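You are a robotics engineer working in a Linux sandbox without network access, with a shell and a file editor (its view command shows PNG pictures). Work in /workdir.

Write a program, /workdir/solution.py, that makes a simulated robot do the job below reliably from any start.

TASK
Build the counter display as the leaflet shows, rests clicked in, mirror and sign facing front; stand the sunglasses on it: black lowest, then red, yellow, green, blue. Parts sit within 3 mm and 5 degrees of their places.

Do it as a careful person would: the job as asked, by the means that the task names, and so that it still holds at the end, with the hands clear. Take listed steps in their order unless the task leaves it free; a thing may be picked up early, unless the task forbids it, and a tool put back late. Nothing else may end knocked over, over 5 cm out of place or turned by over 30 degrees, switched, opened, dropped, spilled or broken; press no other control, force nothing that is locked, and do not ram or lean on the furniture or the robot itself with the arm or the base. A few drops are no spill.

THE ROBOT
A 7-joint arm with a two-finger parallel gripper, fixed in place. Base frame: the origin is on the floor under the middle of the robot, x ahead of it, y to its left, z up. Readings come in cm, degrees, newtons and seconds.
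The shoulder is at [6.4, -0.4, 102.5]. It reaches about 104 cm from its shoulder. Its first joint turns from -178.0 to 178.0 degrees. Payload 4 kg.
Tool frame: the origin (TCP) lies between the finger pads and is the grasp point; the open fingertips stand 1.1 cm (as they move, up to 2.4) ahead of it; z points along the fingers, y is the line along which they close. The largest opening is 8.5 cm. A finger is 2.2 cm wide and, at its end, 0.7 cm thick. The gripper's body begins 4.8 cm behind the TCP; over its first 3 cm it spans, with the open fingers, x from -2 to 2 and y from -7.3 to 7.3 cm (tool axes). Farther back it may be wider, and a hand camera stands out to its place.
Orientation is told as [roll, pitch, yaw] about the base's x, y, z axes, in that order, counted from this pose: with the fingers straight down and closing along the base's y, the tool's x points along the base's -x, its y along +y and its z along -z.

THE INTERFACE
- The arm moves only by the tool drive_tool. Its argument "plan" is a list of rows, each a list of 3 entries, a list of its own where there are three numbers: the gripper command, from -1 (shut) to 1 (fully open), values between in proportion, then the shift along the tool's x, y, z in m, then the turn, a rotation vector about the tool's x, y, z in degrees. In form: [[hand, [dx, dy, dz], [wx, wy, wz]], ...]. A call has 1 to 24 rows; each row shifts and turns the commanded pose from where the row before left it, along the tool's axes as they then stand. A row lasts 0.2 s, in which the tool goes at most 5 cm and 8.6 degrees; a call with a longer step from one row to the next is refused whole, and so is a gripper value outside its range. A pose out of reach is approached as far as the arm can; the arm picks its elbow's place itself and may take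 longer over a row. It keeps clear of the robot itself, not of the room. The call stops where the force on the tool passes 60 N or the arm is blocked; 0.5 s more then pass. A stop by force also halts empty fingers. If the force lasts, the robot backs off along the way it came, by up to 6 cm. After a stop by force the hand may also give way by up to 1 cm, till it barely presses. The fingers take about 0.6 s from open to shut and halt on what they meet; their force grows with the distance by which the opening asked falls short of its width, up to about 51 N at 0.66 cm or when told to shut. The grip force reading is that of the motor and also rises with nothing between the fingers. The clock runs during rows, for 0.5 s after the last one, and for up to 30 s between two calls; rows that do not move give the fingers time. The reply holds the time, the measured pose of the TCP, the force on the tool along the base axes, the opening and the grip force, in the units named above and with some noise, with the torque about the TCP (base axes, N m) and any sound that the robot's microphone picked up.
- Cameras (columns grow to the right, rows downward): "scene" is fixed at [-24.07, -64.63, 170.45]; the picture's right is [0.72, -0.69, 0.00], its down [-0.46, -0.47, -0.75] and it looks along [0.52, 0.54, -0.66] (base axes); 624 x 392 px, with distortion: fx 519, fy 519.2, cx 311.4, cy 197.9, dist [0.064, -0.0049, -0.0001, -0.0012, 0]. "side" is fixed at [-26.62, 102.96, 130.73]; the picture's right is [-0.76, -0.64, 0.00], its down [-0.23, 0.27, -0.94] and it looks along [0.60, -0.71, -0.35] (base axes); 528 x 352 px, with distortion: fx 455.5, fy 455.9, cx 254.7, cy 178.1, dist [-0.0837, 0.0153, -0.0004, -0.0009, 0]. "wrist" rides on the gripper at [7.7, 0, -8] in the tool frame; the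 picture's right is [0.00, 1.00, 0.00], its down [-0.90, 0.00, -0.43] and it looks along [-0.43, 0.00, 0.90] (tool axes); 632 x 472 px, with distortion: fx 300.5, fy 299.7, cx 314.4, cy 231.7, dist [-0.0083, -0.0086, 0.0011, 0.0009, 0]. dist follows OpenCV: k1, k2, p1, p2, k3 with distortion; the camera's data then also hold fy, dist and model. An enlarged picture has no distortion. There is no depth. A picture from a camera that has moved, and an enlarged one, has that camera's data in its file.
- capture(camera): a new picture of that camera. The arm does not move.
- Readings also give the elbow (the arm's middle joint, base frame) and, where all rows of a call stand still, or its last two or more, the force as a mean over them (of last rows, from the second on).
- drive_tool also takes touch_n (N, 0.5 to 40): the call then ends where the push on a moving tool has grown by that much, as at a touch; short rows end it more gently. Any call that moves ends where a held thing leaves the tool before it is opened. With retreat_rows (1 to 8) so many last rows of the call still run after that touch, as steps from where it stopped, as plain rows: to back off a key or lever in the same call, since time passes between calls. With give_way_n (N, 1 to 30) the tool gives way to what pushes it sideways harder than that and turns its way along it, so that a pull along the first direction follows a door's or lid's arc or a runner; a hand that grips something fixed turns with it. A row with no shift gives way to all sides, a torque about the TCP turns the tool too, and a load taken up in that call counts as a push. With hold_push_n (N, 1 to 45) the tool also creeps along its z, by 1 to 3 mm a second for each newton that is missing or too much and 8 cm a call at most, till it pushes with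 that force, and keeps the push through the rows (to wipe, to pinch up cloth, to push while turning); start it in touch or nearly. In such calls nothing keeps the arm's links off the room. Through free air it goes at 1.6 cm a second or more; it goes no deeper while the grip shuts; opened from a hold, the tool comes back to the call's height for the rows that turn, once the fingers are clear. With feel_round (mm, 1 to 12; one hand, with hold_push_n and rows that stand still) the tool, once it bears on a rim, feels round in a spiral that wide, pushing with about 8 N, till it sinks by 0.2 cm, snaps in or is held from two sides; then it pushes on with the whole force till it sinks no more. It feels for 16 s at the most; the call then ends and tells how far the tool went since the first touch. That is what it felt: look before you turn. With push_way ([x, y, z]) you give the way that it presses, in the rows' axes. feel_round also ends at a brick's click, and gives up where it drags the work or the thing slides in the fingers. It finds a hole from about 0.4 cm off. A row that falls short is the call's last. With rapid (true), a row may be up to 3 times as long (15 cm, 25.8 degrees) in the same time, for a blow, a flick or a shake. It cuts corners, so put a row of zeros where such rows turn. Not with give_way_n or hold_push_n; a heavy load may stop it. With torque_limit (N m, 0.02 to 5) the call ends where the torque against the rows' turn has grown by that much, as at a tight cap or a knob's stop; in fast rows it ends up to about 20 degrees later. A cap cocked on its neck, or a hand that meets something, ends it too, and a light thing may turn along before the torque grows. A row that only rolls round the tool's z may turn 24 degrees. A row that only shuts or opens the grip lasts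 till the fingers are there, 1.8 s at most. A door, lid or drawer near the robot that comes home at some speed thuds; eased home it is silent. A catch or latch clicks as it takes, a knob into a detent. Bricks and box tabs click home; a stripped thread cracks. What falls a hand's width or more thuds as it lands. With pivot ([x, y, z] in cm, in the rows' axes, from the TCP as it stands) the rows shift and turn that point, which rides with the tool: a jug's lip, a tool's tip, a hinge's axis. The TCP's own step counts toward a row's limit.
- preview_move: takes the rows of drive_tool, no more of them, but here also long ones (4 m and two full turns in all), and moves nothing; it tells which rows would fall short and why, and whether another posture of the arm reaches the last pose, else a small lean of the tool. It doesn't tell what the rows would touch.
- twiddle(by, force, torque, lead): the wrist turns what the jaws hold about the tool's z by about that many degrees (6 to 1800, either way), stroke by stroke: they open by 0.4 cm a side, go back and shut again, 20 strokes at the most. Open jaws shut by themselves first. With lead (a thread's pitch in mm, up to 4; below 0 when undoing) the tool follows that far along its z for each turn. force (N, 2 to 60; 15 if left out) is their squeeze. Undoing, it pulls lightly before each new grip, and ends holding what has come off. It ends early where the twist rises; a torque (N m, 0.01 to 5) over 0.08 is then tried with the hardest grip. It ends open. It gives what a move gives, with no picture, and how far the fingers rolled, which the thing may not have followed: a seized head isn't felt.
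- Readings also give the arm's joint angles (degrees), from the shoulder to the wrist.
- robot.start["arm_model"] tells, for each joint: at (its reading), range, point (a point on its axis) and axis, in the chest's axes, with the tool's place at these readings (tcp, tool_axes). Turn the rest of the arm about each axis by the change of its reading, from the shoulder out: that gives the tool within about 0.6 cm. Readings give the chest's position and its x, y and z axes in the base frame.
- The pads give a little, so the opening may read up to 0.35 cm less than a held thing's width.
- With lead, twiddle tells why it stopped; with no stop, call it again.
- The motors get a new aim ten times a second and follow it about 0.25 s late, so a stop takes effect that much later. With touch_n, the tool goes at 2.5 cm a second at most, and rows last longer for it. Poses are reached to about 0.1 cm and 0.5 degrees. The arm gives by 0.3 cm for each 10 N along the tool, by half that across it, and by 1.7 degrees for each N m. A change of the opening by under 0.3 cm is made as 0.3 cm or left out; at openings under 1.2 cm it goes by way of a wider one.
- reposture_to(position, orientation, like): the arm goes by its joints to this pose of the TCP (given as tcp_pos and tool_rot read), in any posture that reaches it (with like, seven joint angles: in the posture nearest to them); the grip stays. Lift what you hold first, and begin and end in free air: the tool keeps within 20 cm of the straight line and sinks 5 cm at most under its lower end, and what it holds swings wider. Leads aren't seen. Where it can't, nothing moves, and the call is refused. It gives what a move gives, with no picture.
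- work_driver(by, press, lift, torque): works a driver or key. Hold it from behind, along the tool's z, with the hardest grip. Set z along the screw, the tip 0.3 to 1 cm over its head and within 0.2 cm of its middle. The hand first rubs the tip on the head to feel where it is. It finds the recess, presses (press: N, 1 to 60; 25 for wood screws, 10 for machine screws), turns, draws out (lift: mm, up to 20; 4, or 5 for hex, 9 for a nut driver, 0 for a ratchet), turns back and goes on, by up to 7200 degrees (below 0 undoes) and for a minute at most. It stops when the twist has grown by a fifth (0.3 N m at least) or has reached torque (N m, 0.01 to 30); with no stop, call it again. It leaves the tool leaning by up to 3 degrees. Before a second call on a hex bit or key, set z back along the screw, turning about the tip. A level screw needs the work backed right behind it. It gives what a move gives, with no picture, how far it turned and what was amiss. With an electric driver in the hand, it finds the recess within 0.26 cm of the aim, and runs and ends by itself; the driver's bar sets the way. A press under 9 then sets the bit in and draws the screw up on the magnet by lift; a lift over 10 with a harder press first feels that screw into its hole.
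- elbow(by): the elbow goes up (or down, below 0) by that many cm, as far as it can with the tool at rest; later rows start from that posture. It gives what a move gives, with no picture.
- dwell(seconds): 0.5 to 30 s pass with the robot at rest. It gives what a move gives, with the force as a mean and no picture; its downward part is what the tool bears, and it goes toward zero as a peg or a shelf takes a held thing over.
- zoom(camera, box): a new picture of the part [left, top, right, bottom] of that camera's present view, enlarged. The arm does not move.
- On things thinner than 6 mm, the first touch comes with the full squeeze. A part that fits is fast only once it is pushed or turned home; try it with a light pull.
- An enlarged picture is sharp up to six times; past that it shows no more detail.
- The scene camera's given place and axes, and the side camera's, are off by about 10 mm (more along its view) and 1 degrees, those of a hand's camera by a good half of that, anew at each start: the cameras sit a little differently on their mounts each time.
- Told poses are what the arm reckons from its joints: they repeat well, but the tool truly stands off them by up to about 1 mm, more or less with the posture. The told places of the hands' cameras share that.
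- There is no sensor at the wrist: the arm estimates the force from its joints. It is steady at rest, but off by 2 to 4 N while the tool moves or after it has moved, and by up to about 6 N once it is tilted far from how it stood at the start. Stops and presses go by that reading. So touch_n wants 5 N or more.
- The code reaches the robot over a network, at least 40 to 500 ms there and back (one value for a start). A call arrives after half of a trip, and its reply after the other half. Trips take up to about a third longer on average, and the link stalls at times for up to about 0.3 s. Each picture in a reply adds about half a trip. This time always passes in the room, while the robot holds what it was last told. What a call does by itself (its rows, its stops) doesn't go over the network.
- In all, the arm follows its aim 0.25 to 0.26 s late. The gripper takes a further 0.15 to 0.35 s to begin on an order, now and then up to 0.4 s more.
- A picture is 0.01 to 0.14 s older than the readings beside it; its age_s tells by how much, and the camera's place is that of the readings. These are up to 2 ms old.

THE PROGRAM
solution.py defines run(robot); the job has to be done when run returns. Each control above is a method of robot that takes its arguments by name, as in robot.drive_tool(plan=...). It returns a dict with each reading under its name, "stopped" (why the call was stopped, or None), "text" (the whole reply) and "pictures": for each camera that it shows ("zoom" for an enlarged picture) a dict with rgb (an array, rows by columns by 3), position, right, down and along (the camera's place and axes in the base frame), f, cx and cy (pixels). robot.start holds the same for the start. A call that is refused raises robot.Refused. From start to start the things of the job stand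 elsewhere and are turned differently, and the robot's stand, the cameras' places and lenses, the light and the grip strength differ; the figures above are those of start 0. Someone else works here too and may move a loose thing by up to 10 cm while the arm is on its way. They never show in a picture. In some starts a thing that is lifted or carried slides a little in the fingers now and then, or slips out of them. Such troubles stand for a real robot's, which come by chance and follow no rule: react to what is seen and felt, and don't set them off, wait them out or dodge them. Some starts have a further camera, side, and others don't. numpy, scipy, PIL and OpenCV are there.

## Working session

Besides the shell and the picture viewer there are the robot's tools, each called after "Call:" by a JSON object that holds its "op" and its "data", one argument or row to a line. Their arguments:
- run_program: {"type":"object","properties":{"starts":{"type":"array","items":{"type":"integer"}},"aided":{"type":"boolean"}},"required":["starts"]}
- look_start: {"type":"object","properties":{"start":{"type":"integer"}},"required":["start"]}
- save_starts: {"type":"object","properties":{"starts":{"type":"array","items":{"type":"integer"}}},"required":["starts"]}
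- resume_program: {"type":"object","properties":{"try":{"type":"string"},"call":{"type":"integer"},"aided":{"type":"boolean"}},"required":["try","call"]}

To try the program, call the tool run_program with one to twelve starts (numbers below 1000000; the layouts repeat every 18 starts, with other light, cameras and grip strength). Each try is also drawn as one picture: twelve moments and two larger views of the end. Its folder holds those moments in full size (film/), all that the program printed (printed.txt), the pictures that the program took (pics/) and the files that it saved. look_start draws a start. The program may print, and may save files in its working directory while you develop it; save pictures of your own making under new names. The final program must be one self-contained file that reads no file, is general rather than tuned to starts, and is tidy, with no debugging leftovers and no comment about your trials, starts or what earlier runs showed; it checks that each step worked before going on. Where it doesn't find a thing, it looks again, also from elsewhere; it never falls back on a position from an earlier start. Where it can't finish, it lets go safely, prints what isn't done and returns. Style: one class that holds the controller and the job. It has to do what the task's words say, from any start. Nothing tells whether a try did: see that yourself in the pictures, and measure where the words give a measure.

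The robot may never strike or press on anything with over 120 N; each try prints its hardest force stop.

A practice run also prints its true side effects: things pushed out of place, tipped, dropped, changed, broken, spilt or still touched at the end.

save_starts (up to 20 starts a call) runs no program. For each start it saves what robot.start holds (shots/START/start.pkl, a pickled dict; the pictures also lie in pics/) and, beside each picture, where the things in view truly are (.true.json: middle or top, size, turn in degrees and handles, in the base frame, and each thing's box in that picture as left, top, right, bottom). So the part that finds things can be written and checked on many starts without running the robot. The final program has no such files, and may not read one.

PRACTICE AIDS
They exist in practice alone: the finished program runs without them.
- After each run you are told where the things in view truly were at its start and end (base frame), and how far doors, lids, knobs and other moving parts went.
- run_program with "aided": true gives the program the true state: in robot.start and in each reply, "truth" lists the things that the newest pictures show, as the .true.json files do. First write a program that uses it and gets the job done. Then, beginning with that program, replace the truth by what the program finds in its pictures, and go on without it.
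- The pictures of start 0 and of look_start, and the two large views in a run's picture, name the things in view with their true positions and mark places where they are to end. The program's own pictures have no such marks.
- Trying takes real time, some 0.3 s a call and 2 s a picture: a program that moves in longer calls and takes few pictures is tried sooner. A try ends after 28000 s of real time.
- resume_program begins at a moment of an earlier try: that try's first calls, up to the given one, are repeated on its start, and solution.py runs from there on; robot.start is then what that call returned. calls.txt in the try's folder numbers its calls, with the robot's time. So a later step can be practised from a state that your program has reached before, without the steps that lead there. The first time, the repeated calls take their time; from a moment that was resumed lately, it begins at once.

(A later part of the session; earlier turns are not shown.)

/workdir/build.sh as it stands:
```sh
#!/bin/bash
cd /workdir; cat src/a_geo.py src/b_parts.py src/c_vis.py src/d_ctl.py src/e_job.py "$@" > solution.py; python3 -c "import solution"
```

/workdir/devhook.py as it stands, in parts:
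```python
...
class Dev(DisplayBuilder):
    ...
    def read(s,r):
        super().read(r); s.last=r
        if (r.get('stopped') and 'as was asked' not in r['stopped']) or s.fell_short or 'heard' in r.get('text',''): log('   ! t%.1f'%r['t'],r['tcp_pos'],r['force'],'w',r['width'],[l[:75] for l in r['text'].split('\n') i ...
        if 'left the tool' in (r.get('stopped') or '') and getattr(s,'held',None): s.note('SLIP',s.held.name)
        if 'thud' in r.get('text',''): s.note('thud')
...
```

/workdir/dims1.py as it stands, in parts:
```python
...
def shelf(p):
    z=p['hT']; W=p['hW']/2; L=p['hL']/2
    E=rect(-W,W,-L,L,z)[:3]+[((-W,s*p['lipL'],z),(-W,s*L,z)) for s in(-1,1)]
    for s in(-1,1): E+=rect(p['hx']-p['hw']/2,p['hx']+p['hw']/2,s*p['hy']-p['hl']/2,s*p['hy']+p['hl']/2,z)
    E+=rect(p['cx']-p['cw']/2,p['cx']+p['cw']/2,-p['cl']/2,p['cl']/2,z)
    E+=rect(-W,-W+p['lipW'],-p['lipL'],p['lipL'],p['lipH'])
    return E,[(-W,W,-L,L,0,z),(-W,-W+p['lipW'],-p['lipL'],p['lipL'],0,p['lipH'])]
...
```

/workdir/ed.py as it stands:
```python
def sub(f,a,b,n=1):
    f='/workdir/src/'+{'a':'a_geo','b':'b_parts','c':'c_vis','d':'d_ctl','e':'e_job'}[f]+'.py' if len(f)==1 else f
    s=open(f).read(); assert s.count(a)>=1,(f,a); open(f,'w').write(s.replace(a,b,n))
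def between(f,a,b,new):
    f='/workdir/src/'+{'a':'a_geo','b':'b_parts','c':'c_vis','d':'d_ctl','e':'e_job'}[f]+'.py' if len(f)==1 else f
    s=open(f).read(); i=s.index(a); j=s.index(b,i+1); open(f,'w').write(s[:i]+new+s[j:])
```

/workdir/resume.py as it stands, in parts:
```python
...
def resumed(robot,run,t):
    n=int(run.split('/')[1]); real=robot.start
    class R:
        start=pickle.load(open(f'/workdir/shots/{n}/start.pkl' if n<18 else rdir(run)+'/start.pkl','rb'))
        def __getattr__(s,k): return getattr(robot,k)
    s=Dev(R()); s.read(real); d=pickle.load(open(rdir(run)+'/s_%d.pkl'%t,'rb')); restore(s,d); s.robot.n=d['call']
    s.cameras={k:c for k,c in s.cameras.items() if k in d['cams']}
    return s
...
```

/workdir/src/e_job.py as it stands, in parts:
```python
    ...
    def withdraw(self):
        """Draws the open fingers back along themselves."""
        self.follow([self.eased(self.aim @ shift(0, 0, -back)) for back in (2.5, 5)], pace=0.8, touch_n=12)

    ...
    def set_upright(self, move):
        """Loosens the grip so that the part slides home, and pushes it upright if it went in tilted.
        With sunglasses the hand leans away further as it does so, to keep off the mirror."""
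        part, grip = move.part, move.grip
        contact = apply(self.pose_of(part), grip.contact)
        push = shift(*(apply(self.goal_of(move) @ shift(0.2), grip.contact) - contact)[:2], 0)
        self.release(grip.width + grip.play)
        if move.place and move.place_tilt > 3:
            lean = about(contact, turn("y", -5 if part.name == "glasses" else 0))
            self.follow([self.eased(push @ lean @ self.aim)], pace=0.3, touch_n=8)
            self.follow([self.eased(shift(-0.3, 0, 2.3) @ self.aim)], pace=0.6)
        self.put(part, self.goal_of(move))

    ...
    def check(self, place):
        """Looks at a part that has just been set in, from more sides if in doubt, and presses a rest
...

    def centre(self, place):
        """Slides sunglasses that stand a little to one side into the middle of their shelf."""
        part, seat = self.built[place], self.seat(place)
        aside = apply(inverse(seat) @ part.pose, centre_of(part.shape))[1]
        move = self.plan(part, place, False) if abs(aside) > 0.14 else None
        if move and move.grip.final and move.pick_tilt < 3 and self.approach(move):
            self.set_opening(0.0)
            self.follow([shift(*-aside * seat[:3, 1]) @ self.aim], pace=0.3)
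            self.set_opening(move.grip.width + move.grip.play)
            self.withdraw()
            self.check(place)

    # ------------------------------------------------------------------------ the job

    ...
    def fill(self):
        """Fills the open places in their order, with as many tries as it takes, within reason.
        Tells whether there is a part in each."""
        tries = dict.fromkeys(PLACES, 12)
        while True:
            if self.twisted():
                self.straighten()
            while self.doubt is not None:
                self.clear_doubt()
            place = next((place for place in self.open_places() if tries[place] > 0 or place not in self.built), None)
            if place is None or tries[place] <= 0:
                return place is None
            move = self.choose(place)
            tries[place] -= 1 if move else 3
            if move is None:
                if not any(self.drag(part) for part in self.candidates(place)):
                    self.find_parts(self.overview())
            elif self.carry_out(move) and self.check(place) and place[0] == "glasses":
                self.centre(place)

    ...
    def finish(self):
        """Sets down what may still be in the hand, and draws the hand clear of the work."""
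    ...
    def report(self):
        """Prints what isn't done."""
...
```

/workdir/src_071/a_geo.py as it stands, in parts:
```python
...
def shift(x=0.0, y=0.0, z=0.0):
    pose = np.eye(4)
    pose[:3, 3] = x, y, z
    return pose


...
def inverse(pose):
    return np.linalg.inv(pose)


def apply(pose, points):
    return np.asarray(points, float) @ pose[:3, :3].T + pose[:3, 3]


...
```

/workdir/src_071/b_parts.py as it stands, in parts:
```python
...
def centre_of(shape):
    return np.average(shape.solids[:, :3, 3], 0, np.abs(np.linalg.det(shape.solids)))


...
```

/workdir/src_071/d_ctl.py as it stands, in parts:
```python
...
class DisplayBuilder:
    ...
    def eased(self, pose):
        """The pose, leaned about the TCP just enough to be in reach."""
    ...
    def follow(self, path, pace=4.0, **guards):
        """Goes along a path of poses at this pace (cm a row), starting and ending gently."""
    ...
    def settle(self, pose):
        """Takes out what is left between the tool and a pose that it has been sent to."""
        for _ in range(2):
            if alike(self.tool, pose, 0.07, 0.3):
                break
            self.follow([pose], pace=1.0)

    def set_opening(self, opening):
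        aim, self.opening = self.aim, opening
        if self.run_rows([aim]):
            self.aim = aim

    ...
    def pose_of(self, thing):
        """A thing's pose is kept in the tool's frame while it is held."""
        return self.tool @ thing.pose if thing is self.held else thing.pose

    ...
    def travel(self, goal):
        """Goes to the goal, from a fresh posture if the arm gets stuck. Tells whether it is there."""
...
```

```bash
cd /workdir && for d in runs/071_start* runs/067_start*; do echo -n "$d: "; awk '/^MOVE.*glasses/{g=1; printf " |"} /^MOVE/&&!/glasses/{g=0} g&&/seated/{printf " %s", $6}' $d/log.txt; echo; done
```

```text
runs/071_start100:  | -0.07 | -0.02 | -0.04 | -0.16 0.05 | 0.04 -0.07 -0.03 -0.12 -0.10 -0.15 0.01 0.06
runs/071_start101:  | -0.04 | 0.01 | -0.01 | -0.02 | | | -0.03 -0.04 -0.02 -0.11 0.03 -0.10 -0.08 -0.02
runs/071_start103:  | -0.12 | -0.10 | 0.05 | -0.10 | -0.03 0.05 0.01 -0.12 -0.13 -0.01 -0.07 -0.02
runs/071_start89:  | -0.04 | -0.01 | 0.05 | 0.02 | -0.04 -0.02 0.01 -0.06 -0.06 0.07 -0.01 -0.06
runs/071_start90:  | 0.00 | -0.03 | -0.11 | 0.00 | -0.03 0.02 -0.02 -0.09 -0.06 -0.18 -0.08 -0.03
runs/071_start91:  | -0.07 | 0.02 | 0.03 | -0.10 | -0.01 -0.07 0.01 -0.01 0.00 0.02 -0.04 -0.09 0.01
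runs/071_start92:  | -0.01 | 0.00 | 0.23 0.01 | 0.04 | 0.05 -0.03 -0.00 -0.13 -0.03 -0.06 -0.02 0.06
runs/071_start94:  | -0.12 | -0.08 | -0.16 -0.03 | -0.03 | 0.00 -0.01 -0.03 -0.03 -0.20 -0.09 -0.04 -0.00
runs/071_start95:  | -0.01 | -0.08 | -0.03 | -0.09 | 0.04 -0.00 0.01 0.03 -0.15 -0.10 -0.11 0.09
runs/071_start97:  | -0.15 | -0.04 | -0.08 | -0.10 | 0.00 -0.05 -0.06 0.03 -0.15 -0.01 0.03 -0.03 0.09
runs/071_start98:  | -0.01 | -0.05 | -0.04 | 0.03 | -0.01 -0.06 -0.05 -0.04 -0.15 -0.14 0.02 0.05
runs/071_start99:  | -0.21 -0.08 | -0.17 -0.11 | -0.19 0.01 | -0.16 0.10 | 0.00 -0.00 -0.03 -0.04 -0.24 0.04 -0.15 0.01 -0.00
runs/067_start79:  | -0.04 | 0.09 | -0.02 | -0.08 | -0.01 0.02 0.01 -0.04 0.02 -0.02 -0.02 -0.08 -0.03
runs/067_start80:  | -0.15 | -0.09 | 0.14 | -0.02 | -0.08 -0.04 -0.01 -0.05 -0.06 0.23 0.04 -0.08
runs/067_start81:  | -0.04 | -0.04 | -0.21 | -0.00 | -0.06 -0.01 -0.02 -0.08 -0.15 -0.24 -0.01 -0.01
runs/067_start82:  | | | | 0.06 -0.02 -0.13
runs/067_start83:  | 0.04 | 0.15 | -0.02 | -0.03 | -0.04 0.08 -0.05 -0.06 0.00 -0.08 -0.07 -0.03
runs/067_start84:  | -0.13 | -0.03 | -0.01 | 0.10 | -0.04 -0.01 -0.01 -0.09 -0.07 -0.09 0.00 -0.05
runs/067_start85:  | -0.04 | -0.02 | 0.04 | 0.04 | -0.03 -0.01 0.02 0.04 -0.03 0.11 0.10 -0.04
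runs/067_start86:  | -0.29 -0.21 | -0.14 | -0.04 | -0.12 | 0.02 0.02 -0.07 0.02 -0.23 -0.12 -0.15 -0.11 -0.01
runs/067_start87:  | -0.04 | 0.01 | 0.06 | -0.08 | 0.04 -0.01 0.03 -0.00 -0.14 -0.00 -0.17 0.05
runs/067_start88:  | -0.26 | -0.09 | -0.07 | -0.14 | 0.01 0.01 -0.04 -0.15 -0.26 -0.26 -0.13 -0.20 -0.02
runs/067_start93:  | -0.04 | -0.03 | -0.01 | -0.09 | -0.04 -0.01 0.05 0.21 -0.01 -0.19 -0.04 -0.12 -0.05
runs/067_start96:  | -0.06 | -0.02 | 0.02 | -0.01 | -0.01 -0.03 -0.04 -0.11 -0.10 0.05 -0.04 -0.03
```

```bash
cd /workdir && python3 - <<'EOF'
exec(open('ed.py').read())
between('e','    def centre(self, place):','    # ------------------------------------------------------------------------ the job','''    def centre(self, move):
        """Takes sunglasses that stand a little to one side again, just as they were let go, and
        slides them into the middle of their shelf. That needs an upright hand, opened wide."""
        part, grip, seat = move.part, move.grip, self.seat(move.place)
        aside = apply(inverse(seat) @ part.pose, centre_of(part.shape))[1]
        if abs(aside) < 0.15 or move.place_tilt > 3 or grip.play < 1:
            return
        if self.travel(self.eased(move.parting @ shift(0, 0, -5))):
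            if self.follow([move.parting], pace=0.8, touch_n=9):
                self.settle(move.parting)
                self.set_opening(0.0)
                self.settle(shift(*-aside * seat[:3, 1]) @ move.parting)
                self.set_opening(grip.width + grip.play)
            self.withdraw()
        self.check(move.place)

''')
sub('e','''        contact = apply(self.pose_of(part), grip.contact)
        push =''','''        contact, move.parting = apply(self.pose_of(part), grip.contact), self.tool
        push =''')
sub('e','self.centre(place)','self.centre(move)')
EOF
cat mkr.sh; cat > e1.py <<'EOF'

@guarded
def run(robot):
    s=resumed(robot,'071/99',715)
    s.fill(); s.finish(); s.report()
EOF
./build.sh devhook.py resume.py e1.py; rm -f log.txt moves.txt; ls runs/071_start99/s_7*
```

```text
#!/bin/bash
# mkr.sh RUN T NAME NUM : resume from a state, fill one place
cat > e1.py <<EOT
@guarded
def run(robot):
    s=resumed(robot,'$1',$2)
    PLACES[:]=[p for p in PLACES if p in s.built or p==('$3',$4)]
    print(s.fill())
    s.finish()
EOT
./build.sh devhook.py resume.py e1.py; rm -f log.txt moves.txt
runs/071_start99/s_715.pkl
runs/071_start99/s_764.pkl
```

Call:
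{"op": "resume_program", "data": {
  "try": "071_start99",
  "call": 464,
  "aided": true
}}

```text
start 99: the program ran to its end; ended at 960 s after 171 calls; force stops 0; side effects: none; picture: runs/072_start99/film.png
truly, at the start (base frame, cm): stepped side middle [60.1, 26.2, 84.3], turned -90.0 degrees; stepped side middle [60.1, -1.2, 84.3], turned -90.0 degrees; display shelf middle [44.8, 40.5, 75.6], turned -90.0 degrees; black display sunglasses middle [63.1, -12.7, 77.3], turned -90.0 degrees; display shelf middle [50.8, 40.5, 75.6], turned -90.0 degrees; red display sunglasses middle [45.1, -12.7, 77.3], turned -90.0 degrees; display shelf middle [56.0, 38.1, 75.6], turned -87.0 degrees; yellow display sunglasses middle [69.1, -12.7, 77.3], turned -90.0 degrees; display shelf middle [62.8, 40.5, 75.6], turned -90.0 degrees; green display sunglasses middle [51.1, -12.7, 77.3], turned -90.0 degrees; display shelf middle [68.8, 40.5, 75.6], turned -90.0 degrees; blue display sunglasses middle [57.1, -12.7, 77.3], turned -90.0 degrees; display mirror middle [74.8, -16.0, 80.5], turned -90.0 degrees; name sign middle [74.8, 40.5, 76.7], turned -90.0 degrees; nose rest middle [45.3, -25.5, 77.6], turned -90.0 degrees; nose rest middle [51.3, -25.5, 77.6], turned -90.0 degrees
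truly, at the end (base frame, cm): stepped side middle [61.2, 20.8, 84.7], turned -90.0 degrees; stepped side middle [61.2, 4.4, 84.7], turned -90.0 degrees; display shelf middle [50.7, 12.5, 78.8], turned -90.0 degrees; black display sunglasses middle [50.2, 12.4, 81.4], turned -90.0 degrees; display shelf middle [69.8, 12.6, 90.0], turned -90.0 degrees; red display sunglasses middle [55.0, 12.4, 84.2], turned -90.0 degrees; display shelf middle [65.0, 12.6, 87.2], turned -90.0 degrees; yellow display sunglasses middle [59.8, 12.6, 87.0], turned -90.0 degrees; display shelf middle [55.4, 12.5, 81.6], turned -90.0 degrees; green display sunglasses middle [64.6, 12.5, 89.8], turned -89.0 degrees; display shelf middle [60.3, 12.6, 84.4], turned -90.0 degrees; blue display sunglasses middle [69.4, 12.5, 92.6], turned -89.0 degrees; display mirror middle [73.2, 12.6, 95.8], turned -90.0 degrees; name sign middle [47.2, 12.5, 77.1], turned -90.0 degrees; nose rest middle [50.6, 12.5, 80.8], turned -90.0 degrees; nose rest middle [55.3, 12.5, 83.6], turned -90.0 degrees
notes unseated glasses 2 False t816 | unseated glasses 2 False t826 real 311
```

```bash
cd /workdir; grep -v "far \|disp " runs/072_start99/log.txt | cut -c1-200 | sed -n 1,110p
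```

```text
MOVE t716 c464 glasses 0 from [2.75 -25.15 0.02 | -0.0 4.1 0.7] grip 1.3 [ 0.25 -3.6   3.75] dir [ 0.  0. -1.] cam [-0. -1.  0.] tilts 2 3 cost 0.0 
   v1 t720 c466 q [-12  51   9  64  -7  68 -69] w 2.88
   seen glasses True 0.59/0.21 470 [0.00 0.12 0.01 | 0.1 -0.4 -1.1] TRUE[-0.41 -0.04  0.08] y-90 t6
   picked True w 1.33 F [-1.8 -1.4 -1.2]
   v2 t733 c474 q [ 17  28   8 103  -4  46 -97] w 1.33
   held True 0.53/0.35 0.56/0.38 544  [0.16 0.05 0.05 | 0.7 -1.0 -0.1] TRUE[-0.37 -0.04  0.01] y-90 t4
   v3 t737 c478 q [ 18  30   8 103  -4  45 -97] w 1.33
   held True 0.52/0.35 0.51/0.29 595  [0.01 0.05 0.04 | 0.5 0.2 -0.1] TRUE[-0.34 -0.06  0.07] y-89 t3
   lowered left -0.04 F [-1.9 -0.4  3.6] lat [0.04 0.07]
   v4 t748 c486 q [ 18  28   8 102  -3  49 -99] w 2.88
   seated True 0.57/0.41 721 [0.11 -0.15 -0.01 | -0.2 0.3 -0.4] TRUE[-0.39  0.11 -0.05] y-90 t1
MOVE t748 c488 glasses 1 from [-15.31 -25.09 -0.02 | 0.1 4.4 -0.3] grip 1.3 [ 0.25 -3.6   3.75] dir [ 0.  0. -1.] cam [-0. -1.  0.] tilts 2 3 cost 0.0 
   v5 t752 c490 q [-16  31   8 104  -4  48 -64] w 2.88
   seen glasses True 0.67/0.30 469 [0.08 0.03 0.03 | 0.1 -0.9 0.0] TRUE[-0.42 -0.01  0.1 ] y-90 t6
   picked True w 1.33 F [-1.4 -0.1 -1.3]
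   v6 t765 c498 q [ 14  30   7  92  -5  55 -96] w 1.27
   held True 0.56/0.42 0.58/0.41 523  [0.17 0.09 0.08 | 1.0 -0.4 -1.2] TRUE[-0.35 -0.02  0.04] y-91 t4
   v7 t769 c502 q [ 14  32   6  92  -3  53 -97] w 1.27
   held True 0.56/0.36 0.58/0.38 584  [-0.01 0.03 0.03 | 0.2 0.5 0.0] TRUE[-0.34 -0.11  0.04] y-90 t4
   lowered left 0.06 F [-2.1 -0.2  4.9] lat [0.12 0.03]
   v8 t783 c513 q [ 15  30   6  91  -2  56 -98] w 2.85
   seated True 0.62/0.45 730 [0.17 -0.08 -0.01 | 0.1 -1.1 -0.7] TRUE[-0.36  0.04 -0.06] y-90 t1
MOVE t783 c515 glasses 2 from [8.67 -25.27 -0.00 | 0.1 4.0 0.3] grip 1.3 [ 0.25 -3.6   3.75] dir [ 0.  0. -1.] cam [-0. -1.  0.] tilts 2 3 cost 0.0 
   v9 t788 c517 q [-12  60   8  44  -7  79 -72] w 2.85
   seen glasses True 0.64/0.28 467 [0.11 0.23 0.03 | 0.1 -0.8 -0.8] TRUE[-0.42 -0.03  0.08] y-90 t6
   picked True w 1.33 F [-0.7 -1.4 -1.3]
   v10 t800 c524 q [ 13  35   7  78  -4  64 -96] w 1.33
   held True 0.52/0.40 0.54/0.40 549  [0.10 0.09 0.09 | 1.1 -0.0 -0.3] TRUE[-0.3  -0.11 -0.01] y-90 t4
   v11 t805 c528 q [ 15  36   8  80  -3  62 -97] w 1.33
   held True 0.53/0.38 0.55/0.38 594  [0.00 0.03 0.04 | 0.3 0.2 0.1] TRUE[-0.35 -0.11 -0.02] y-90 t5
   lowered left 0.04 F [-1.3 -1.   1.4] lat [ 0.04 -0.12]
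   v12 t816 c535 q [ 14  34   6  78  -2  65 -98] w 2.88
   seated False 0.65/0.45 744 [0.12 -0.32 0.01 | 0.0 -0.1 -0.5] TRUE[-0.3   0.08 -0.07] y-90 t0
   v13 t821 c539 q [ -1  28  -2  78 -22  69 -84] w 2.88
   v14 t823 c541 q [  48   13   22  113   22   28 -135] w 2.88
   v15 t826 c543 q [  43   45   21   57    7   86 -117] w 2.88
   seated False 0.62/0.36 1546 [0.14 -0.33 0.03 | -0.2 -0.7 -0.4] TRUE[-0.31  0.09 -0.09] y-90 t0
MOVE t826 c545 glasses 2 from [-0.47 -0.28 9.88 | -0.2 -0.7 -0.5] grip 1.3 [ 0.25 -3.6   3.75] dir [ 0.  0. -1.] cam [-0. -1.  0.] tilts 2 3 cost 0.0 
   v16 t833 c547 q [ 17  34  14  77  -8  67 -93] w 2.88
   seen glasses True 0.66/0.34 468 [0.07 -0.07 0.01 | 0.1 -0.8 0.0] TRUE[-0.34  0.16 -0.11] y-90 t0
   picked True w 1.27 F [-1.  -0.6 -0.3]
   v17 t844 c555 q [ 17  35  14  78  -8  65 -93] w 1.27
   held True 0.54/0.43 0.54/0.40 537  [0.18 0.06 0.01 | 0.3 -1.0 -0.5] TRUE[-0.37  0.05 -0.1 ] y-90 t4
   v18 t848 c559 q [ 18  36  14  80  -8  63 -92] w 1.27
   held True 0.54/0.40 0.55/0.40 589  [0.02 0.06 0.03 | 0.4 0.0 0.0] TRUE[-0.32  0.05 -0.11] y-90 t3
   lowered left -0.01 F [-1.2 -0.2  5.6] lat [-0.    0.11]
   v19 t863 c570 q [ 18  35  14  77  -8  68 -93] w 2.94
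   seated True 0.65/0.47 742 [0.07 0.05 0.01 | 0.0 0.6 -0.8] TRUE[-0.38  0.11 -0.07] y-90 t3
MOVE t863 c572 glasses 3 from [-9.32 -25.13 -0.02 | 0.1 5.0 -0.2] grip 1.3 [ 0.25 -3.6   3.75] dir [ 0.  0. -1.] cam [-0. -1.  0.] tilts 2 3 cost 0.0 
   v20 t869 c574 q [-11  38  14  92  -9  54 -63] w 2.94
   seen glasses True 0.67/0.30 467 [0.05 0.07 0.03 | 0.2 -1.0 -0.2] TRUE[-0.4  -0.02  0.1 ] y-90 t6
   picked True w 1.33 F [-1.1 -0.9 -2.4]
   v21 t882 c582 q [ 15  40  14  63  -9  75 -92] w 1.33
   held True 0.59/0.48 0.61/0.49 542  [0.21 0.04 0.07 | 0.8 -0.4 -1.2] TRUE[-0.28  0.   -0.03] y-91 t4
   v22 t886 c586 q [ 16  41  14  65  -8  73 -92] w 1.33
   held True 0.57/0.41 0.58/0.40 610  [-0.06 -0.01 0.03 | 0.1 0.1 0.2] TRUE[-0.27 -0.03 -0.03] y-90 t3
   lowered left -0.08 F [-0.6 -0.9  3.6] lat [ 0.03 -0.06]
   v23 t898 c594 q [ 16  40  14  63  -8  76 -92] w 2.88
   seated True 0.64/0.49 745 [0.17 -0.17 0.02 | -0.1 -0.6 -0.1] TRUE[-0.33  0.13 -0.11] y-90 t1
   v24 t912 c603 q [ 16  40  14  63  -9  76 -92] w 2.88
   seated True 0.65/0.47 740 [0.23 -0.09 0.01 | -0.0 -1.4 0.0] TRUE[-0.39  0.14 -0.1 ] y-89 t0
MOVE t912 c605 glasses 4 from [-3.29 -25.17 0.02 | 0.3 4.3 0.4] grip 0.4 [-0.23  3.    4.52] dir [ 0.  0. -1.] cam [-0. -1.  0.] tilts 2 7 cost 10.4 
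   v25 t919 c607 q [ -3  40  14  83 -10  61 -75] w 1.95
   seen glasses True 0.66/0.21 433 [0.12 0.05 0.03 | 0.1 -1.7 -0.7] TRUE[-0.44  0.04  0.06] y-90 t6
   picked True w 0.43 F [-1.  -2.4 -1.3]
   v26 t932 c615 q [  20   44   16   49  -10   81 -103] w 0.43
   held True 0.63/0.41 0.63/0.41 573  [0.06 -0.15 0.07 | -1.0 -0.7 -1.6] TRUE[-0.39  0.12 -0.06] y-91 t6
   v27 t937 c619 q [  20   44   15   51  -10   79 -101] w 0.43
   held True 0.59/0.35 0.59/0.35 613  [0.03 -0.00 0.03 | -0.2 -0.4 -0.1] TRUE[-0.39  0.2  -0.02] y-89 t6
   lowered left 0.05 F [ 0.  -1.4  4.9] lat [ 0.01 -0.02]
   v28 t956 c632 q [  20   39   14   54   -8   78 -102] w 1.27
   seated True 0.57/0.39 738 [0.02 -0.04 0.05 | -0.4 1.7 0.5] TRUE[-0.31  0.11 -0.13] y-89 t4
```

```bash
cd /workdir && ./build.sh && rm -f log.txt moves.txt && wc -l solution.py && awk 'length>120' solution.py; python3 -m pyflakes solution.py 2>&1 | head; python3 - <<'EOF'
import ast,re
s=open('solution.py').read(); t=ast.parse(s)
for n in ast.walk(t):
    if isinstance(n,(ast.FunctionDef,ast.ClassDef)):
        if len(re.findall(r'\b'+n.name+r'\b',s))<2: print('unused',n.name)
for n in t.body:
    if isinstance(n,ast.Assign):
        for x in ast.walk(n.targets[0]):
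            if isinstance(x,ast.Name) and len(re.findall(r'\b'+x.id+r'\b',s))<2: print('unused',x.id)
print([n.name for n in ast.walk(t) if isinstance(n,ast.ClassDef)])
EOF
grep -n -i "start\b\|trial\|\brun\b\|debug\|open(\|truth\|print" solution.py | head -40; cat src/a_geo.py
```

```text
2217 solution.py
python3.13: No module named pyflakes
unused run
unused __init__
['DisplayBuilder']
131:def beam(start, end, radius):
133:    way = end - start
134:    frame = shift(*start)
151:    def link(start, end, radius, half_x):
152:        way = end - start
154:        return (shift(0, *start) @ turn("x", np.degrees(np.arctan2(way[1], way[0])))
184:def glide(start, end, shares, extra_turn=0):
186:    (lean, heading), (new_lean, new_heading) = attitude(start), attitude(end)
188:    return [shift(*(start[:3, 3] + (end[:3, 3] - start[:3, 3]) * share))
920:        trials = poses.repeat(30, 0) @ placed(steps[:, :3], steps[:, 3:] / arms)
921:        poses = trials[30 * np.arange(kept) + scores(trials).reshape(kept, 30).argmax(1)]
955:        self.read(robot.start)
957:        self.arm = robot.start["arm_model"]
958:        self.chest = shift(*robot.start["chest position"])
959:        self.chest[:3, :3] = np.array(robot.start["chest axes"]).T
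969:                        for name, picture in robot.start["pictures"].items()}
1067:            start, end = path[index], path[index + 1]
1068:            pose = start @ spin(rotation_vector(inverse(start) @ end) * share)
1069:            pose[:3, 3] = start[:3, 3] + (end[:3, 3] - start[:3, 3]) * share
1185:            for index, (start, end) in enumerate(zip(corners, corners[1:])):
1187:                distance, angle = difference(start, end)
1189:                path += glide(start, end, np.arange(1, count + 1) / count, turns)
1862:            goal = self.eased(shift(aside, 0, rise) @ start)
1867:        start = self.aim
1963:        start, level = ends(), self.tool[2, 3]
1966:            while level - self.tool[2, 3] > 0.1 and (start - ends()).min() < 1.2:
1969:            if (start - ends()).min() > enough or self.hand_empty():
2202:        """Prints what isn't done."""
2204:            print(f"Not in place: {name} {number + 1}")
2207:                print(f"Not clicked in: rest {number + 1}")
2210:def run(robot):
2215:        print("The robot refused a move:", refusal)
"""Builds the counter display and stands the sunglasses on it.

Lengths are in cm, angles in degrees, poses are 4x4 matrices. The frame of every part has x
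toward the back of the display, y to the left and z up when the part is in its place.
"""
import contextlib
import itertools
from types import SimpleNamespace as Record

import cv2
import numpy as np
from scipy.linalg import eigvalsh
from scipy.spatial import ConvexHull
from scipy.spatial.transform import Rotation


def altered(record, **values):
    return Record(**{**vars(record), **values})


# ---------------------------------------------------------------------------- geometry


def shift(x=0.0, y=0.0, z=0.0):
    pose = np.eye(4)
    pose[:3, 3] = x, y, z
    return pose


def spin(vector):
    """The pose that turns by a rotation vector given in radians."""
    pose = np.eye(4)
    pose[:3, :3] = cv2.Rodrigues(np.array(vector, float))[0]
    return pose


def turn(axis, degrees):
    return spin(np.eye(3)["xyz".index(axis)] * np.radians(degrees))


def about(point, motion):
    """The motion, carried out about a point instead of the origin."""
    return shift(*point) @ motion @ shift(*-np.array(point, float))


def inverse(pose):
    return np.linalg.inv(pose)


def apply(pose, points):
    return np.asarray(points, float) @ pose[:3, :3].T + pose[:3, 3]


def rotation_vector(pose):
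    return Rotation.from_matrix(pose[:3, :3]).as_rotvec()


def levelled(pose):
    return shift(*pose[:3, 3]) @ turn("z", np.degrees(np.arctan2(pose[1, 0], pose[0, 0])))


def erect(pose):
    return pose[2, 2] > 0.9


def difference(a, b):
    """Distance and angle between two poses."""
    angle = np.degrees(np.linalg.norm(rotation_vector(inverse(a) @ b)))
    return np.linalg.norm(a[:3, 3] - b[:3, 3]), angle


def alike(a, b, distance, angle):
    """Tells whether two poses differ by less than this."""
    return bool(np.less(difference(a, b), (distance, angle)).all())


def boxes(*spans):
    """Boxes from (x0, x1, y0, y1, z0, z1), each as the matrix that maps the unit cube onto it."""
    result = np.tile(np.eye(4), (len(spans), 1, 1))
    for box, span in zip(result, spans):
        low, high = np.array(span[0::2], float), np.array(span[1::2], float)
        box[:3, :3] = np.diag(np.abs(high - low) / 2)
        box[:3, 3] = (high + low) / 2
    return result


def grown(solids, margin):
    result = solids.copy()
    result[:, :3, :3] *= 1 + margin / np.linalg.norm(solids[:, :3, :3], axis=1, keepdims=True)
    return result


def clearance(bodies, obstacles, limit=2.0):
    """For each set of boxes in bodies, its gap to the obstacles (negative inside), up to limit."""
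    gaps = np.full(len(bodies), float(limit))
    centre, extent = bodies[..., :3, 3], np.abs(bodies[..., :3, :3]).sum(-1)
    middle, size = obstacles[:, :3, 3], np.abs(obstacles[:, :3, :3]).sum(-1)
    low, high = (centre - extent).min((0, 1)) - limit, (centre + extent).max((0, 1)) + limit
    near = ((middle + size > low) & (middle - size < high)).all(1)
    obstacles, middle, size = obstacles[near], middle[near], size[near]
    apart = np.abs(centre[:, :, None] - middle) - extent[:, :, None] - size
    body, piece, other = np.nonzero((apart < limit).all(-1))
    if len(body):
        a, b = bodies[body, piece, :3].swapaxes(1, 2), obstacles[other, :3].swapaxes(1, 2)
        crossed = np.cross(a[:, :3, None], b[:, None, :3]).reshape(-1, 9, 3)
        axes = np.concatenate([a[:, :3], b[:, :3], crossed], 1)
        axes /= np.maximum(np.linalg.norm(axes, axis=2, keepdims=True), 1e-9)
        spans = np.abs(axes @ np.concatenate([a[:, :3], b[:, :3]], 1).swapaxes(1, 2)).sum(2)
        gap = np.abs((axes * (a[:, 3] - b[:, 3])[:, None]).sum(2)) - spans
        np.minimum.at(gaps, body, np.where(spans > 1e-3, gap, -np.inf).max(1))
    return gaps


def first_hit(starts, ends, solids, skin=0.03):
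    """For straight lines, the share of each that lies before the first of the solid boxes."""
    half = np.linalg.norm(solids[:, :3, :3], axis=1)
    axes = solids[:, :3, :3] / half[:, None]
    origin = (np.atleast_2d(starts) - solids[:, None, :3, 3]) @ axes
    ray = (ends - starts) @ axes
    ray[np.abs(ray) < 1e-9] = 1e-9
    half = np.maximum(half - skin, 1e-3)[:, None]
    first, second = (-half - origin) / ray, (half - origin) / ray
    enter, leave = np.minimum(first, second).max(2), np.maximum(first, second).min(2)
    return np.where((enter < leave) & (leave > 0), enter, np.inf).min(0, initial=np.inf)


def hidden(eye, points, solids, skin=0.03):
    return first_hit(eye, points, solids, skin) < 1


def beam(start, end, radius):
    """A box that joins two points."""
    way = end - start
    frame = shift(*start)
    frame[:3, :3] = Rotation.align_vectors([way], [(0, 0, 1)])[0].as_matrix()
    return frame @ boxes((-radius, radius, -radius, radius, -radius, np.linalg.norm(way) + radius))


# ---------------------------------------------------------------------------- the hand

DOWN = np.diag([-1.0, 1.0, -1.0, 1.0])


def tip_ahead(width):
    """How far the fingertips stand ahead of the TCP at this opening."""
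    return np.sqrt(5.75 ** 2 - (width / 2 - 0.57) ** 2) - 3.32


def hand_boxes(width):
    """The hand at this opening, in the tool frame. The first four boxes are the fingers."""
    def link(start, end, radius, half_x):
        way = end - start
        length = np.linalg.norm(way)
        return (shift(0, *start) @ turn("x", np.degrees(np.arctan2(way[1], way[0])))
                @ boxes((-half_x, half_x, -radius / 2, length + radius / 2, -radius, radius)))

    inner, tip = width / 2, tip_ahead(width)
    pivot = np.array([inner + 0.75, tip - 4.45])
    outer = pivot + (1.8, -0.65)
    swing = 0.8 * (1 - width / 8.5) - 0.13
    knuckle = np.array([3.06 + 3.18 * np.cos(swing), -8.37 + 3.18 * np.sin(swing)])
    finger = boxes((-1.1, 1.1, inner, inner + 0.7, tip - 3.75, tip),
                   (-1.1, 1.1, inner + 0.7, inner + 1.3, tip - 4.4, tip - 0.65))
    links = np.concatenate([link(pivot + (0.2, 0.7), outer, 0.55, 1.4),
                            link(outer, knuckle, 0.55, 1.2),
                            link(knuckle, np.array([3.06, -8.37]), 0.65, 1.2),
                            link(pivot, np.array([1.32, -7.77]), 0.55, 1.95)])
    body = boxes((-2, 2, -4.2, 4.2, -10.2, -4.8), (-3.75, 3.75, -3.75, 3.75, -14, -8.3),
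                 (-5.4, -3.1, -1.5, 1.5, -12.2, -8.3), (3, 7.6, -4.8, 4.8, -16.4, -14.1),
                 (-4.6, 4.6, -4.6, 4.6, -36, -14), (3.7, 9.7, -1.4, 1.4, -11.7, -8.3))
    other = turn("z", 180)
    return np.concatenate([finger, other @ finger, links, other @ links, body])


def attitude(pose):
    """Splits a tool orientation into its lean from the vertical and its turn about it."""
    axis = np.cross([0, 0, -1], pose[:3, 2])
    angle = np.arccos(np.clip(-pose[2, 2], -1, 1))
    lean = axis * angle / max(np.linalg.norm(axis), 1e-9)
    upright = spin(-lean) @ pose @ DOWN
    return lean, np.degrees(np.arctan2(upright[1, 0], upright[0, 0]))


def glide(start, end, shares, extra_turn=0):
    """Poses on the way between two poses; extra_turn adds whole turns about the vertical."""
    (lean, heading), (new_lean, new_heading) = attitude(start), attitude(end)
    swing = (new_heading - heading + 180) % 360 - 180 + 360 * extra_turn
    return [shift(*(start[:3, 3] + (end[:3, 3] - start[:3, 3]) * share))
            @ spin(lean + (new_lean - lean) * share) @ turn("z", heading + swing * share) @ DOWN
            for share in shares]
```

```bash
cd /workdir && sed -n 1,390p src/e_job.py
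```

```text
    def look_from(self, target, extent, distance, heading, lean, earlier=()):
        """Takes the camera to a free place at this distance from a point, with about this lean of
        the tool but not that of an earlier view, and pictures a box of this half size round the point."""
        sight = np.radians(7)
        spot = self.wrist_seat[:3, 3] + distance * np.array([-np.sin(sight), 0, np.cos(sight)])
        changes = sorted(itertools.product(range(-40, 41, 5), repeat=2), key=np.linalg.norm)
        poses = np.array([turn("x", lean[0] + a) @ turn("y", lean[1] + b) @ turn("z", heading) @ DOWN
                          for a, b in changes])
        poses[:, :3, 3] = target - poses[:, :3, :3] @ spot
        merit = np.minimum(self.posture(poses)[0], 1) + self.gaps(poses, 3)
        for view in earlier:
            merit -= 0.3 * ((poses @ self.wrist_seat)[:, :3, 2] @ view.told[:3, 2] > np.cos(np.radians(20)))
        self.travel(poses[np.argmax(merit.round(1))])
        return self.look(target + CORNERS[:, :3] * extent)

    def look_round(self, spot, extent, distance):
        """Pictures of a spot from three sides."""
        heading, views = 90 * round(attitude(self.aim)[1] / 90), []
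        for lean in ((22, -5), (0, -32), (-22, -5)):
            views.append(self.look_from(spot, extent, distance, heading, lean, views))
        return views

    def overview(self):
        """Pictures of the whole tray, each zone from two sides."""
        zones = (((-2, -31, 1), (19, 12, 2), 36, -270, (-8, 5)), ((0, 0, 2), (16, 12, 1), 40, -270, (-15, -10)),
                 ((-2, -31, 1), (19, 12, 2), 36, -180, (5, -22)), ((-2, 29, 1), (19, 13, 1), 36, -180, (0, -25)),
                 ((-3, 29, 1), (20, 13, 1), 36, -90, (8, 12)), ((0, 0, 2), (16, 12, 1), 40, -90, (15, -10)))
        return [self.look_from(apply(self.tray.pose, target), *rest) for target, *rest in zones]

    def outline(self, thing, pose):
        return (pose @ thing.shape.solids @ CORNERS.T)[:, :3].swapaxes(1, 2).reshape(-1, 3)

    def look_at(self, part, *poses, margin=1.5, camera=None):
        """A picture enlarged to the part at these poses."""
        return self.look(np.concatenate([self.outline(part, pose) for pose in poses]), margin, camera)

    def steadied(self, view, play, reach, *without):
        """Corrects a fixed camera's pose by the things whose places are known. Gives the fit."""
        shapes = [moved(thing.shape, thing.pose) for thing in self.things(self.held, *without)]
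        cover = np.concatenate([self.room] + [self.pose_of(thing) @ thing.shape.solids for thing in without])
        found = fit([view], shapes, np.eye(4), stiffness(play, view.pose), cover, reach)
        view.pose = inverse(found.pose) @ view.pose
        return found

    def far_views(self, part, *poses):
        """Pictures of a part from those fixed cameras that can make out its surroundings."""
        views = [self.look_at(part, *poses, margin=5, camera=camera) for camera in self.cameras.values()]
        fits = [self.steadied(view, (0.15, 0.15, 0.1, 0.01, 0.01, 0.05), 0.4, part) for view in views]
        return [view for view, found in zip(views, fits) if found.support > 0.3 and found.count > 100]

    # ------------------------------------------------------------------------ the survey

    def set_kit(self, base, tray):
        """Takes over the poses of the base and the tray, with the parts in their holders."""
        self.base.pose, self.tray.pose = levelled(base), levelled(tray)
        self.room = self.tray.pose @ SURROUNDINGS
        for name, known in KINDS.items():
            for part, home in zip([part for part in self.parts if part.name == name], known.homes):
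                part.pose = self.tray.pose @ home

    def find_base(self):
        """Looks for the base from high up, from one place after another. Gives the view."""
        height = self.shoulder[2] + 10
        self.straighten()
        for x, y in ((52, 10), (52, -12), (52, 32), (62, 10), (42, 20)):
            self.travel(self.eased(shift(x, y, height) @ turn("z", -180) @ turn("y", 20) @ DOWN))
            view = self.look()
            prior = stiffness([3, 3, 3, 0.3, 0.3, 5])
            fits = [fit([view], [BASE], guess, prior, self.room, 1.5)
                    for guess in base_guesses(view)]
            best = max(fits, key=lambda found: found.support, default=None)
            if best and best.support > 0.5:
                self.set_kit(best.pose, best.pose)
                return view
        return None

    def learn_colour(self, views):
        """Notes how the tray's wood looks to the camera of these views."""
        grid = apply(self.tray.pose, list(itertools.product(range(-16, 16), range(-39, 40), [0])))
        colours = np.concatenate([colours_at(view, grid[visible(view, grid, self.solids())]) for view in views])
        views[0].camera.wood = np.median(tones(colours), axis=0) if len(colours) > 100 else None

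    def align(self, views, things, reaches, rise, tries=1):
        """Finds the true seat of the hand's camera together with the pose of the kit, from several
        first guesses if asked. Gives the share of the edges that is borne out."""
        frame, cover = self.base.pose, self.solids(*things)
        shapes = [moved(thing.shape, inverse(frame) @ thing.pose) for thing in things]
        draws = np.r_[np.zeros((1, 3)), np.random.default_rng(0).normal(0, 0.9, (tries - 1, 3))]
        results = [calibrate(views, shapes, shift(*draw) @ frame, cover, self.wrist.mount, reaches, rise)
                   for draw in draws]
        pose, self.wrist.mount, support = max(results, key=lambda result: result[2])
        for view in views:
            view.pose = view.told @ self.wrist.mount
        self.set_kit(pose, pose @ inverse(frame) @ self.tray.pose)
        return support

    def feel_base(self):
        """Takes the kit's height from a light touch of the shut fingertips on the base."""
        self.opening = 0.0
        spot = self.base.pose @ BASE_SEAT @ shift(-4, 0, tip_ahead(0)) @ turn("z", -90) @ DOWN
        self.travel(shift(0, 0, 2.5) @ spot)
        for _ in range(4):
            height = self.tool[2, 3]
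            self.follow([shift(0, 0, -2.5) @ spot], pace=0.4, touch_n=7)
            if height - self.tool[2, 3] < 0.15:
                break
        rise = shift(0, 0, self.tool[2, 3] - spot[2, 3])
        self.set_kit(rise @ self.base.pose, rise @ self.tray.pose)
        self.lift(4)

    def set_up_camera(self, camera):
        """Finds a fixed camera's true pose. Tells whether the camera can be used."""
        view = self.look(self.outline(self.tray, self.tray.pose), 4, camera)
        self.learn_colour([view])
        if camera.wood is None:
            return False
        angles = np.radians(np.arange(-3.5, 3.6, 0.35))
        pans = [spin((tilt, pan, 0)) for tilt, pan in itertools.product(angles, repeat=2)]
        view.pose = view.told @ pans[np.argmax(agreement(view, pans, self.things(), self.solids))]
        for reach in (1.5, 0.7):
            found = self.steadied(view, (1, 1, 1.5, 0.5, 0.5, 1), reach)
            self.learn_colour([view])
        camera.mount = inverse(view.told) @ view.pose
        return found.support > 0.3 and camera.wood is not None

    def survey(self):
        """Finds the kit, learns its colour and the cameras' true poses, and finds the parts.
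        Tells whether the pictures agree with all that."""
        self.wrist.mount, self.wrist.wood = np.eye(4), None
        first = self.find_base()
        if first is None:
            return False
        views, sides = self.overview() + [first], self.parts[:2]
        for tries in (8, 1):
            self.learn_colour(views)
            self.align(views, [self.base, self.tray] + sides, (2.0, 1.2, 0.6, 0.3), 3, tries)
        self.feel_base()
        self.align(views, [self.base], (0.6, 0.3), 0.003)
        play = stiffness((1, 1, 0.01, 0.01, 0.01, 2))
        self.set_kit(self.base.pose, fit(views, [TRAY], self.tray.pose, play, self.solids(self.tray), 1.0).pose)
        support = self.align(views, [self.base, self.tray], (0.3, 0.15, 0.1), 0.003)
        self.take_stock(views[:-1], 0.33)
        self.lift(18)
        if support < 0.45 or sum(part.pose is None for part in self.parts) > 4:
            return False
        self.cameras = {name: camera for name, camera in self.cameras.items() if self.set_up_camera(camera)}
        return True

    # ------------------------------------------------------------------------ keeping track

    def sighting(self, views, part, pose, play, reach=0.5):
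        """Fits a part to the pictures near a pose; play counts along level axes. The ground is taken
        to be a little lower, so that it never hides the edges that rest on it."""
        prior, solids = level_stiffness(play, part.shape, pose), shift(0, 0, -0.12) @ self.solids(part)
        return best_of(fit(views, [part.shape], pose, prior, solids, distance) for distance in (reach, 0.2))

    def borne_out(self, part, found, least=0.33):
        return found.support > least and found.weakest > part.kind.sure * found.support and found.count >= 30

    def refit(self, views, part, pose, reach=0.5):
        """Fits a part that stands or lies near a pose. A shelf may be the other way round."""
        tilt = 1.5 if part.name in ("glasses", "mirror", "sign") else 0.5
        ways = 1 if part.name != "shelf" else 2 if pose[2, 2] > 0.995 else 4
        return max((self.sighting(views, part, guess, (0.4, 0.4, 0.08, 0.5, tilt, 3), reach)
                    for guess in flipped(part.shape, pose)[:ways]), key=evidence)

    def recognise(self, views, part, poses, reach=0.5, least=0.33):
        """Takes the part to be near one of these poses if the pictures bear that out."""
        finds = [self.refit(views, part, pose, reach) for pose in poses]
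        finds = [found for found in finds if self.borne_out(part, found, least)]
        if finds:
            part.pose = best_of(finds).pose
        return bool(finds)

    def in_view(self, views, part, pose):
        """Tells whether the pictures would show most of the part at this pose, and large enough."""
        points, solids = np.concatenate([apply(pose @ box, INNER) for box in part.shape.solids]), self.solids(part)
        edges = sum(len(found.points) for found in gather(views, [part.shape], pose, solids, 0.1))
        return edges >= 45 and np.any([visible(view, points, solids) for view in views], 0).mean() > 0.65

    def free_homes(self, part):
        others = [other.pose for other in self.parts
                  if other.name == part.name and other.pose is not None and other is not self.held]
        homes = [self.tray.pose @ home for home in part.kind.homes]
        return [home for home in homes if all(difference(home, pose)[0] > 1 for pose in others)]

    def lose(self, part):
        """Notes that it is no longer known where a part is."""
        self.doubt = self.outline(part, self.pose_of(part)).mean(0)
        self.built.pop(part.place, None)
        part.last, part.pose, part.place, part.failed = self.pose_of(part), None, None, []
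        if part is self.held:
            self.held = None

    def take_stock(self, views, least=0.42):
        """Checks where the loose parts are. Those that are not there are looked for in the free
        holders, where this share of their edges has to show, and then all over the pictures."""
        loose = [part for part in self.parts if part.place is None and part is not self.held]
        for part in [part for part in loose if part.pose is not None and self.in_view(views, part, part.pose)
                     and not self.recognise(views, part, [part.pose], least=0.4)]:
            self.lose(part)
        for part in loose:
            if part.pose is None:
                self.recognise(views, part, self.free_homes(part), least=least)
        for sort in dict.fromkeys((part.name, part.colour) for part in loose):
            missing = [part for part in loose if (part.name, part.colour) == sort and part.pose is None]
            if missing:
                self.search(views, missing)
        self.doubt = None

    def reconsider(self, views, part):
        """Looks afresh for a part that could not be taken. The old find stands only if its edges
        or its tint show well and no clearly better one turns up."""
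        old = self.refit(views, part, part.pose)
        part.last, part.pose = part.pose, None
        shown = old.support + 0.3 * filling(views, part.shape, old.pose, self.solids())
        self.search(views, [part])
        gain = 0 if part.pose is None else evidence(self.refit(views, part, part.pose)) - evidence(old)
        if shown > 0.55 and gain < 0.05 * old.count:
            part.pose, part.hunch = old.pose, None

    def find_parts(self, views):
        """Takes stock, and looks closely at what may be a part that has fallen or leans.
        Tells whether all parts are found."""
        for part in self.parts:
            part.hunch = None
        self.track_group(views, self.things(self.held))
        self.take_stock(views)
        for part in self.things(self.tray, self.base):
            if part.failed and part.place is None and self.in_view(views, part, part.pose):
                self.reconsider(views, part)
        for part in [part for part in self.parts if part.hunch is not None]:
            glimpse, part.pose = part.pose, None
            closer = self.look_round(self.outline(part, part.hunch).mean(0), (9, 9, 4), 24)
            self.search(closer, [part])
            if part.pose is None and glimpse is not None:
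                found = self.improved(closer, part, *self.leaning(closer, part, [glimpse]))
                part.pose = found.pose if self.borne_out(part, found, 0.5) else None
        return all(part.pose is not None for part in self.parts)

    def clear_doubt(self):
        """Looks round the place where something has gone amiss, and then all over the tray and
        the display if need be."""
        spot = np.r_[self.doubt[:2], self.tray.pose[2, 3] + 2]
        self.lift(5)
        views = self.look_round(spot, (14, 17, 2), 32)
        if not self.find_parts(views):
            self.find_parts(views + self.overview())
        if self.built and abs(apply(inverse(self.base.pose), spot)[1]) < 18:
            self.inspect()

    def leaning(self, views, part, poses):
        """Fits of a part that may lean any way, from these first guesses."""
        return [self.sighting(views, part, pose, (0.6, 0.6, 0.6, 6, 6, 6), 0.8) for pose in poses]

    def improved(self, views, part, found):
        """A fit, or a clearly better one with the part slid along, raised, tilted, rolled or turned over."""
        shape = part.shape
        for _ in range(3):
            ways = flipped(shape, found.pose)
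            poses = [shift(0, 0, 0.4) @ found.pose @ about(shape.pivot, turn(axis, angle))
                     for axis in "xyz" for angle in (-18, 18)]
            poses += [pose @ about(shape.spine, turn("y", angle)) for pose in ways[:2] for angle in (-80, -45, 45, 80)]
            poses += [found.pose @ shift(0, slide) for slide in (-0.6, 0.6)]
            best = max(self.leaning(views, part, poses + ways), key=evidence)
            if evidence(best) < evidence(found) + 0.05 * found.count:
                break
            found = best
        return found

    def search(self, views, missing):
        """Looks for parts of one sort that lie flat on the tray or the base and, unless they show
        beyond doubt, for those that lean. The likeliest pose of those is kept as a hunch."""
        part, shape, tried = missing[0], missing[0].shape, np.zeros((0, 4, 4))
        views = [unexplained(view, self.things(self.held), self.solids()) for view in views]
        finds = [] if part.hunch is None else self.leaning(views, part, flipped(shape, part.hunch))
        for floor, below in ((self.tray.pose, [self.tray]), (self.base.pose @ BASE_SEAT, [self.tray, self.base])):
            standing = self.solids(*below)[len(self.room):]
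            finds += [self.sighting(views, part, guess, FLAT_PLAY, 0.6)
                      for stance in part.kind.stances
                      for guess in flat_guesses(views, floor, shape, stance, standing, len(missing) + 3)]
            if self.adopt(views, missing, finds, 0.66):
                return
        for least in (0.6, 0.5, 0, 0):
            guesses = loose_guesses(views, self.tray.pose, shape, np.concatenate([self.solids(), tried]))
            if not len(tried):
                part.hunch = guesses[0]
            tried = np.concatenate([tried, grown(guesses[0] @ shape.solids, 0.5)])
            finds += self.leaning(views, part, [pose for guess in guesses for pose in flipped(shape, guess)])
            finds.sort(key=evidence)
            finds[-2:] = [self.improved(views, part, found) for found in finds[-2:]]
            if self.adopt(views, missing, finds, least):
                part.hunch = part.pose
                return

    def credible(self, views, part, found):
        """Tells whether a fit shows a part that isn't known yet and that rests on something."""
        others = [other.pose @ other.shape.solids for other in self.things(self.tray, self.base, self.held)
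                  if other.place is None or other.name == part.name]
        filled = filling(views, part.shape, found.pose, self.solids(self.tray)[len(self.room):])
        body = (found.pose @ part.shape.solids)[None]
        return (filled > 0.45 and self.borne_out(part, found, max(1.2 - filled, 0.45))
                and clearance(body, np.concatenate(others + [self.room]))[0] > -0.4
                and clearance(body, self.solids())[0] < 0.7)

    def adopt(self, views, missing, finds, least):
        """Takes the best finds for the missing parts, and tells whether none is missing any more."""
        for found in sorted(finds, key=evidence, reverse=True):
            if missing and found.support > least and self.credible(views, missing[-1], found):
                part = missing.pop()
                found = self.settled(views, part, self.improved(views, part, found))
                part.pose = self.right_way_round(views, part, found.pose)
        return not missing

    def settled(self, views, part, found):
        """A part that has room to lie flat where it is seen, and ground under its middle, lies flat."""
        stance = max(part.kind.stances, key=lambda stance: stance[2, :3] @ found.pose[2, :3])
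        ground, solids = levelled(found.pose @ inverse(stance)), self.solids(part)
        for height in (self.tray.pose[2, 3], self.base.pose[2, 3] + BASE_HEIGHT):
            ground[:3, 3] = *apply(found.pose, centre_of(part.shape))[:2], height
            carried = hidden(*apply(ground, [(0, 0, 0.2), (0, 0, -0.3)])[:, None], solids, 0.2)[0]
            if carried and clearance((shift(0, 0, 0.2) @ ground @ stance @ part.shape.solids)[None], solids)[0] > 0:
                flat = max((self.sighting(views, part, ground @ turn("z", flip) @ stance, FLAT_PLAY, 0.6)
                            for flip in (0, 180)), key=evidence)
                return flat if flat.support > found.support - 0.1 else found
        return found

    def right_way_round(self, views, part, pose):
        """The outlines of the sign and the mirror don't tell their fronts from their backs. They are
        taken not to have swapped ends in falling, and the sign's front is told by its colour."""
        def teal_in_front(pose):
            solids, total = np.concatenate([self.solids(part), pose @ part.shape.solids]), 0.0
            for view, side in itertools.product(views, (-1, 1)):
                points = apply(pose, list(itertools.product([0.16 * side], range(-6, 7), (0.5, 1.7, 2.9))))
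                total -= side * (tint_at(view, points[visible(view, points, solids)], TINTS["teal"]) - 0.35).sum()
            return total

        if part.name not in ("sign", "mirror"):
            return pose
        last = self.tray.pose if part.last is None else part.last
        ways = flipped(part.shape, pose)[:2 if part.name == "mirror" else 4]
        return max((way for way in ways if way[:3, 1] @ last[:3, 1] >= 0), key=teal_in_front)

    def track_group(self, views, members):
        """Fits things that stand level and move as one to the pictures. Tells whether they are seen."""
        frame = members[0].pose
        shapes = [moved(member.shape, inverse(frame) @ member.pose) for member in members]
        cover = self.solids(*members)
        near, wide = (stiffness((play, play, 0.06, 0.03, 0.03, 1.5 * play)) for play in (0.25, 1.5))
        found = fit(views, shapes, frame, near, cover, 0.5)
        if found.support < 0.62:
            finds = [found, fit(views, shapes, frame, wide, cover, 2.0)]
            finds += [fit(views, shapes, found.pose @ shift(x, y), near, cover, 0.4)
                      for x, y in ((0, 0.6), (0, -0.6), (0.6, 0), (-0.6, 0))]
            best = best_of(finds)
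            found = best if best.support > found.support + 0.05 else found
        if found.support < 0.4 or found.count < 30:
            return False
        for member in members:
            member.pose = levelled(found.pose) @ inverse(frame) @ member.pose
        return True

    def track_display(self, view, hosts, without):
        """Fits the base with all that stands on it to a picture, and then the hosts one by one."""
        if self.track_group([view], [self.base] + [part for part in self.built.values() if part is not without]):
            for host in hosts:
                found = fit([view], [host.shape], host.pose, stiffness(host.kind.slack), self.solids(host), 0.3)
                if found.support > 0.4:
                    host.pose = found.pose

    def track_held(self, views):
        """Fits the held part to the pictures: it may have slid along the pads or turned between them."""
        part, pose, solids = self.held, self.pose_of(self.held), self.solids(self.held)
        give = 3 if part.name == "glasses" else 1
        tight, loose, wide = (
            stiffness((slide, 0.06 * give, slide / 2, 0.7 * give, twisting, 0.7 * give), inverse(part.pose))
            for slide, twisting in ((0.07, 1), (0.6, 5), (1.5, 10)))
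        found = fit(views, [part.shape], pose, tight, solids, 0.3)
        slid = fit(views, [part.shape], pose, loose, solids, 1.0)
        if slid.support > found.support + 0.04:
            found = slid
        if found.support < 0.4:
            far = hunt(views, part.shape, pose, wide, solids)
            if far.support > found.support + 0.15 and self.borne_out(part, far, 0.5):
                found = far
        if found.support < 0.3 or found.count < 20:
            return False
        self.put(part, found.pose)
        return True
```

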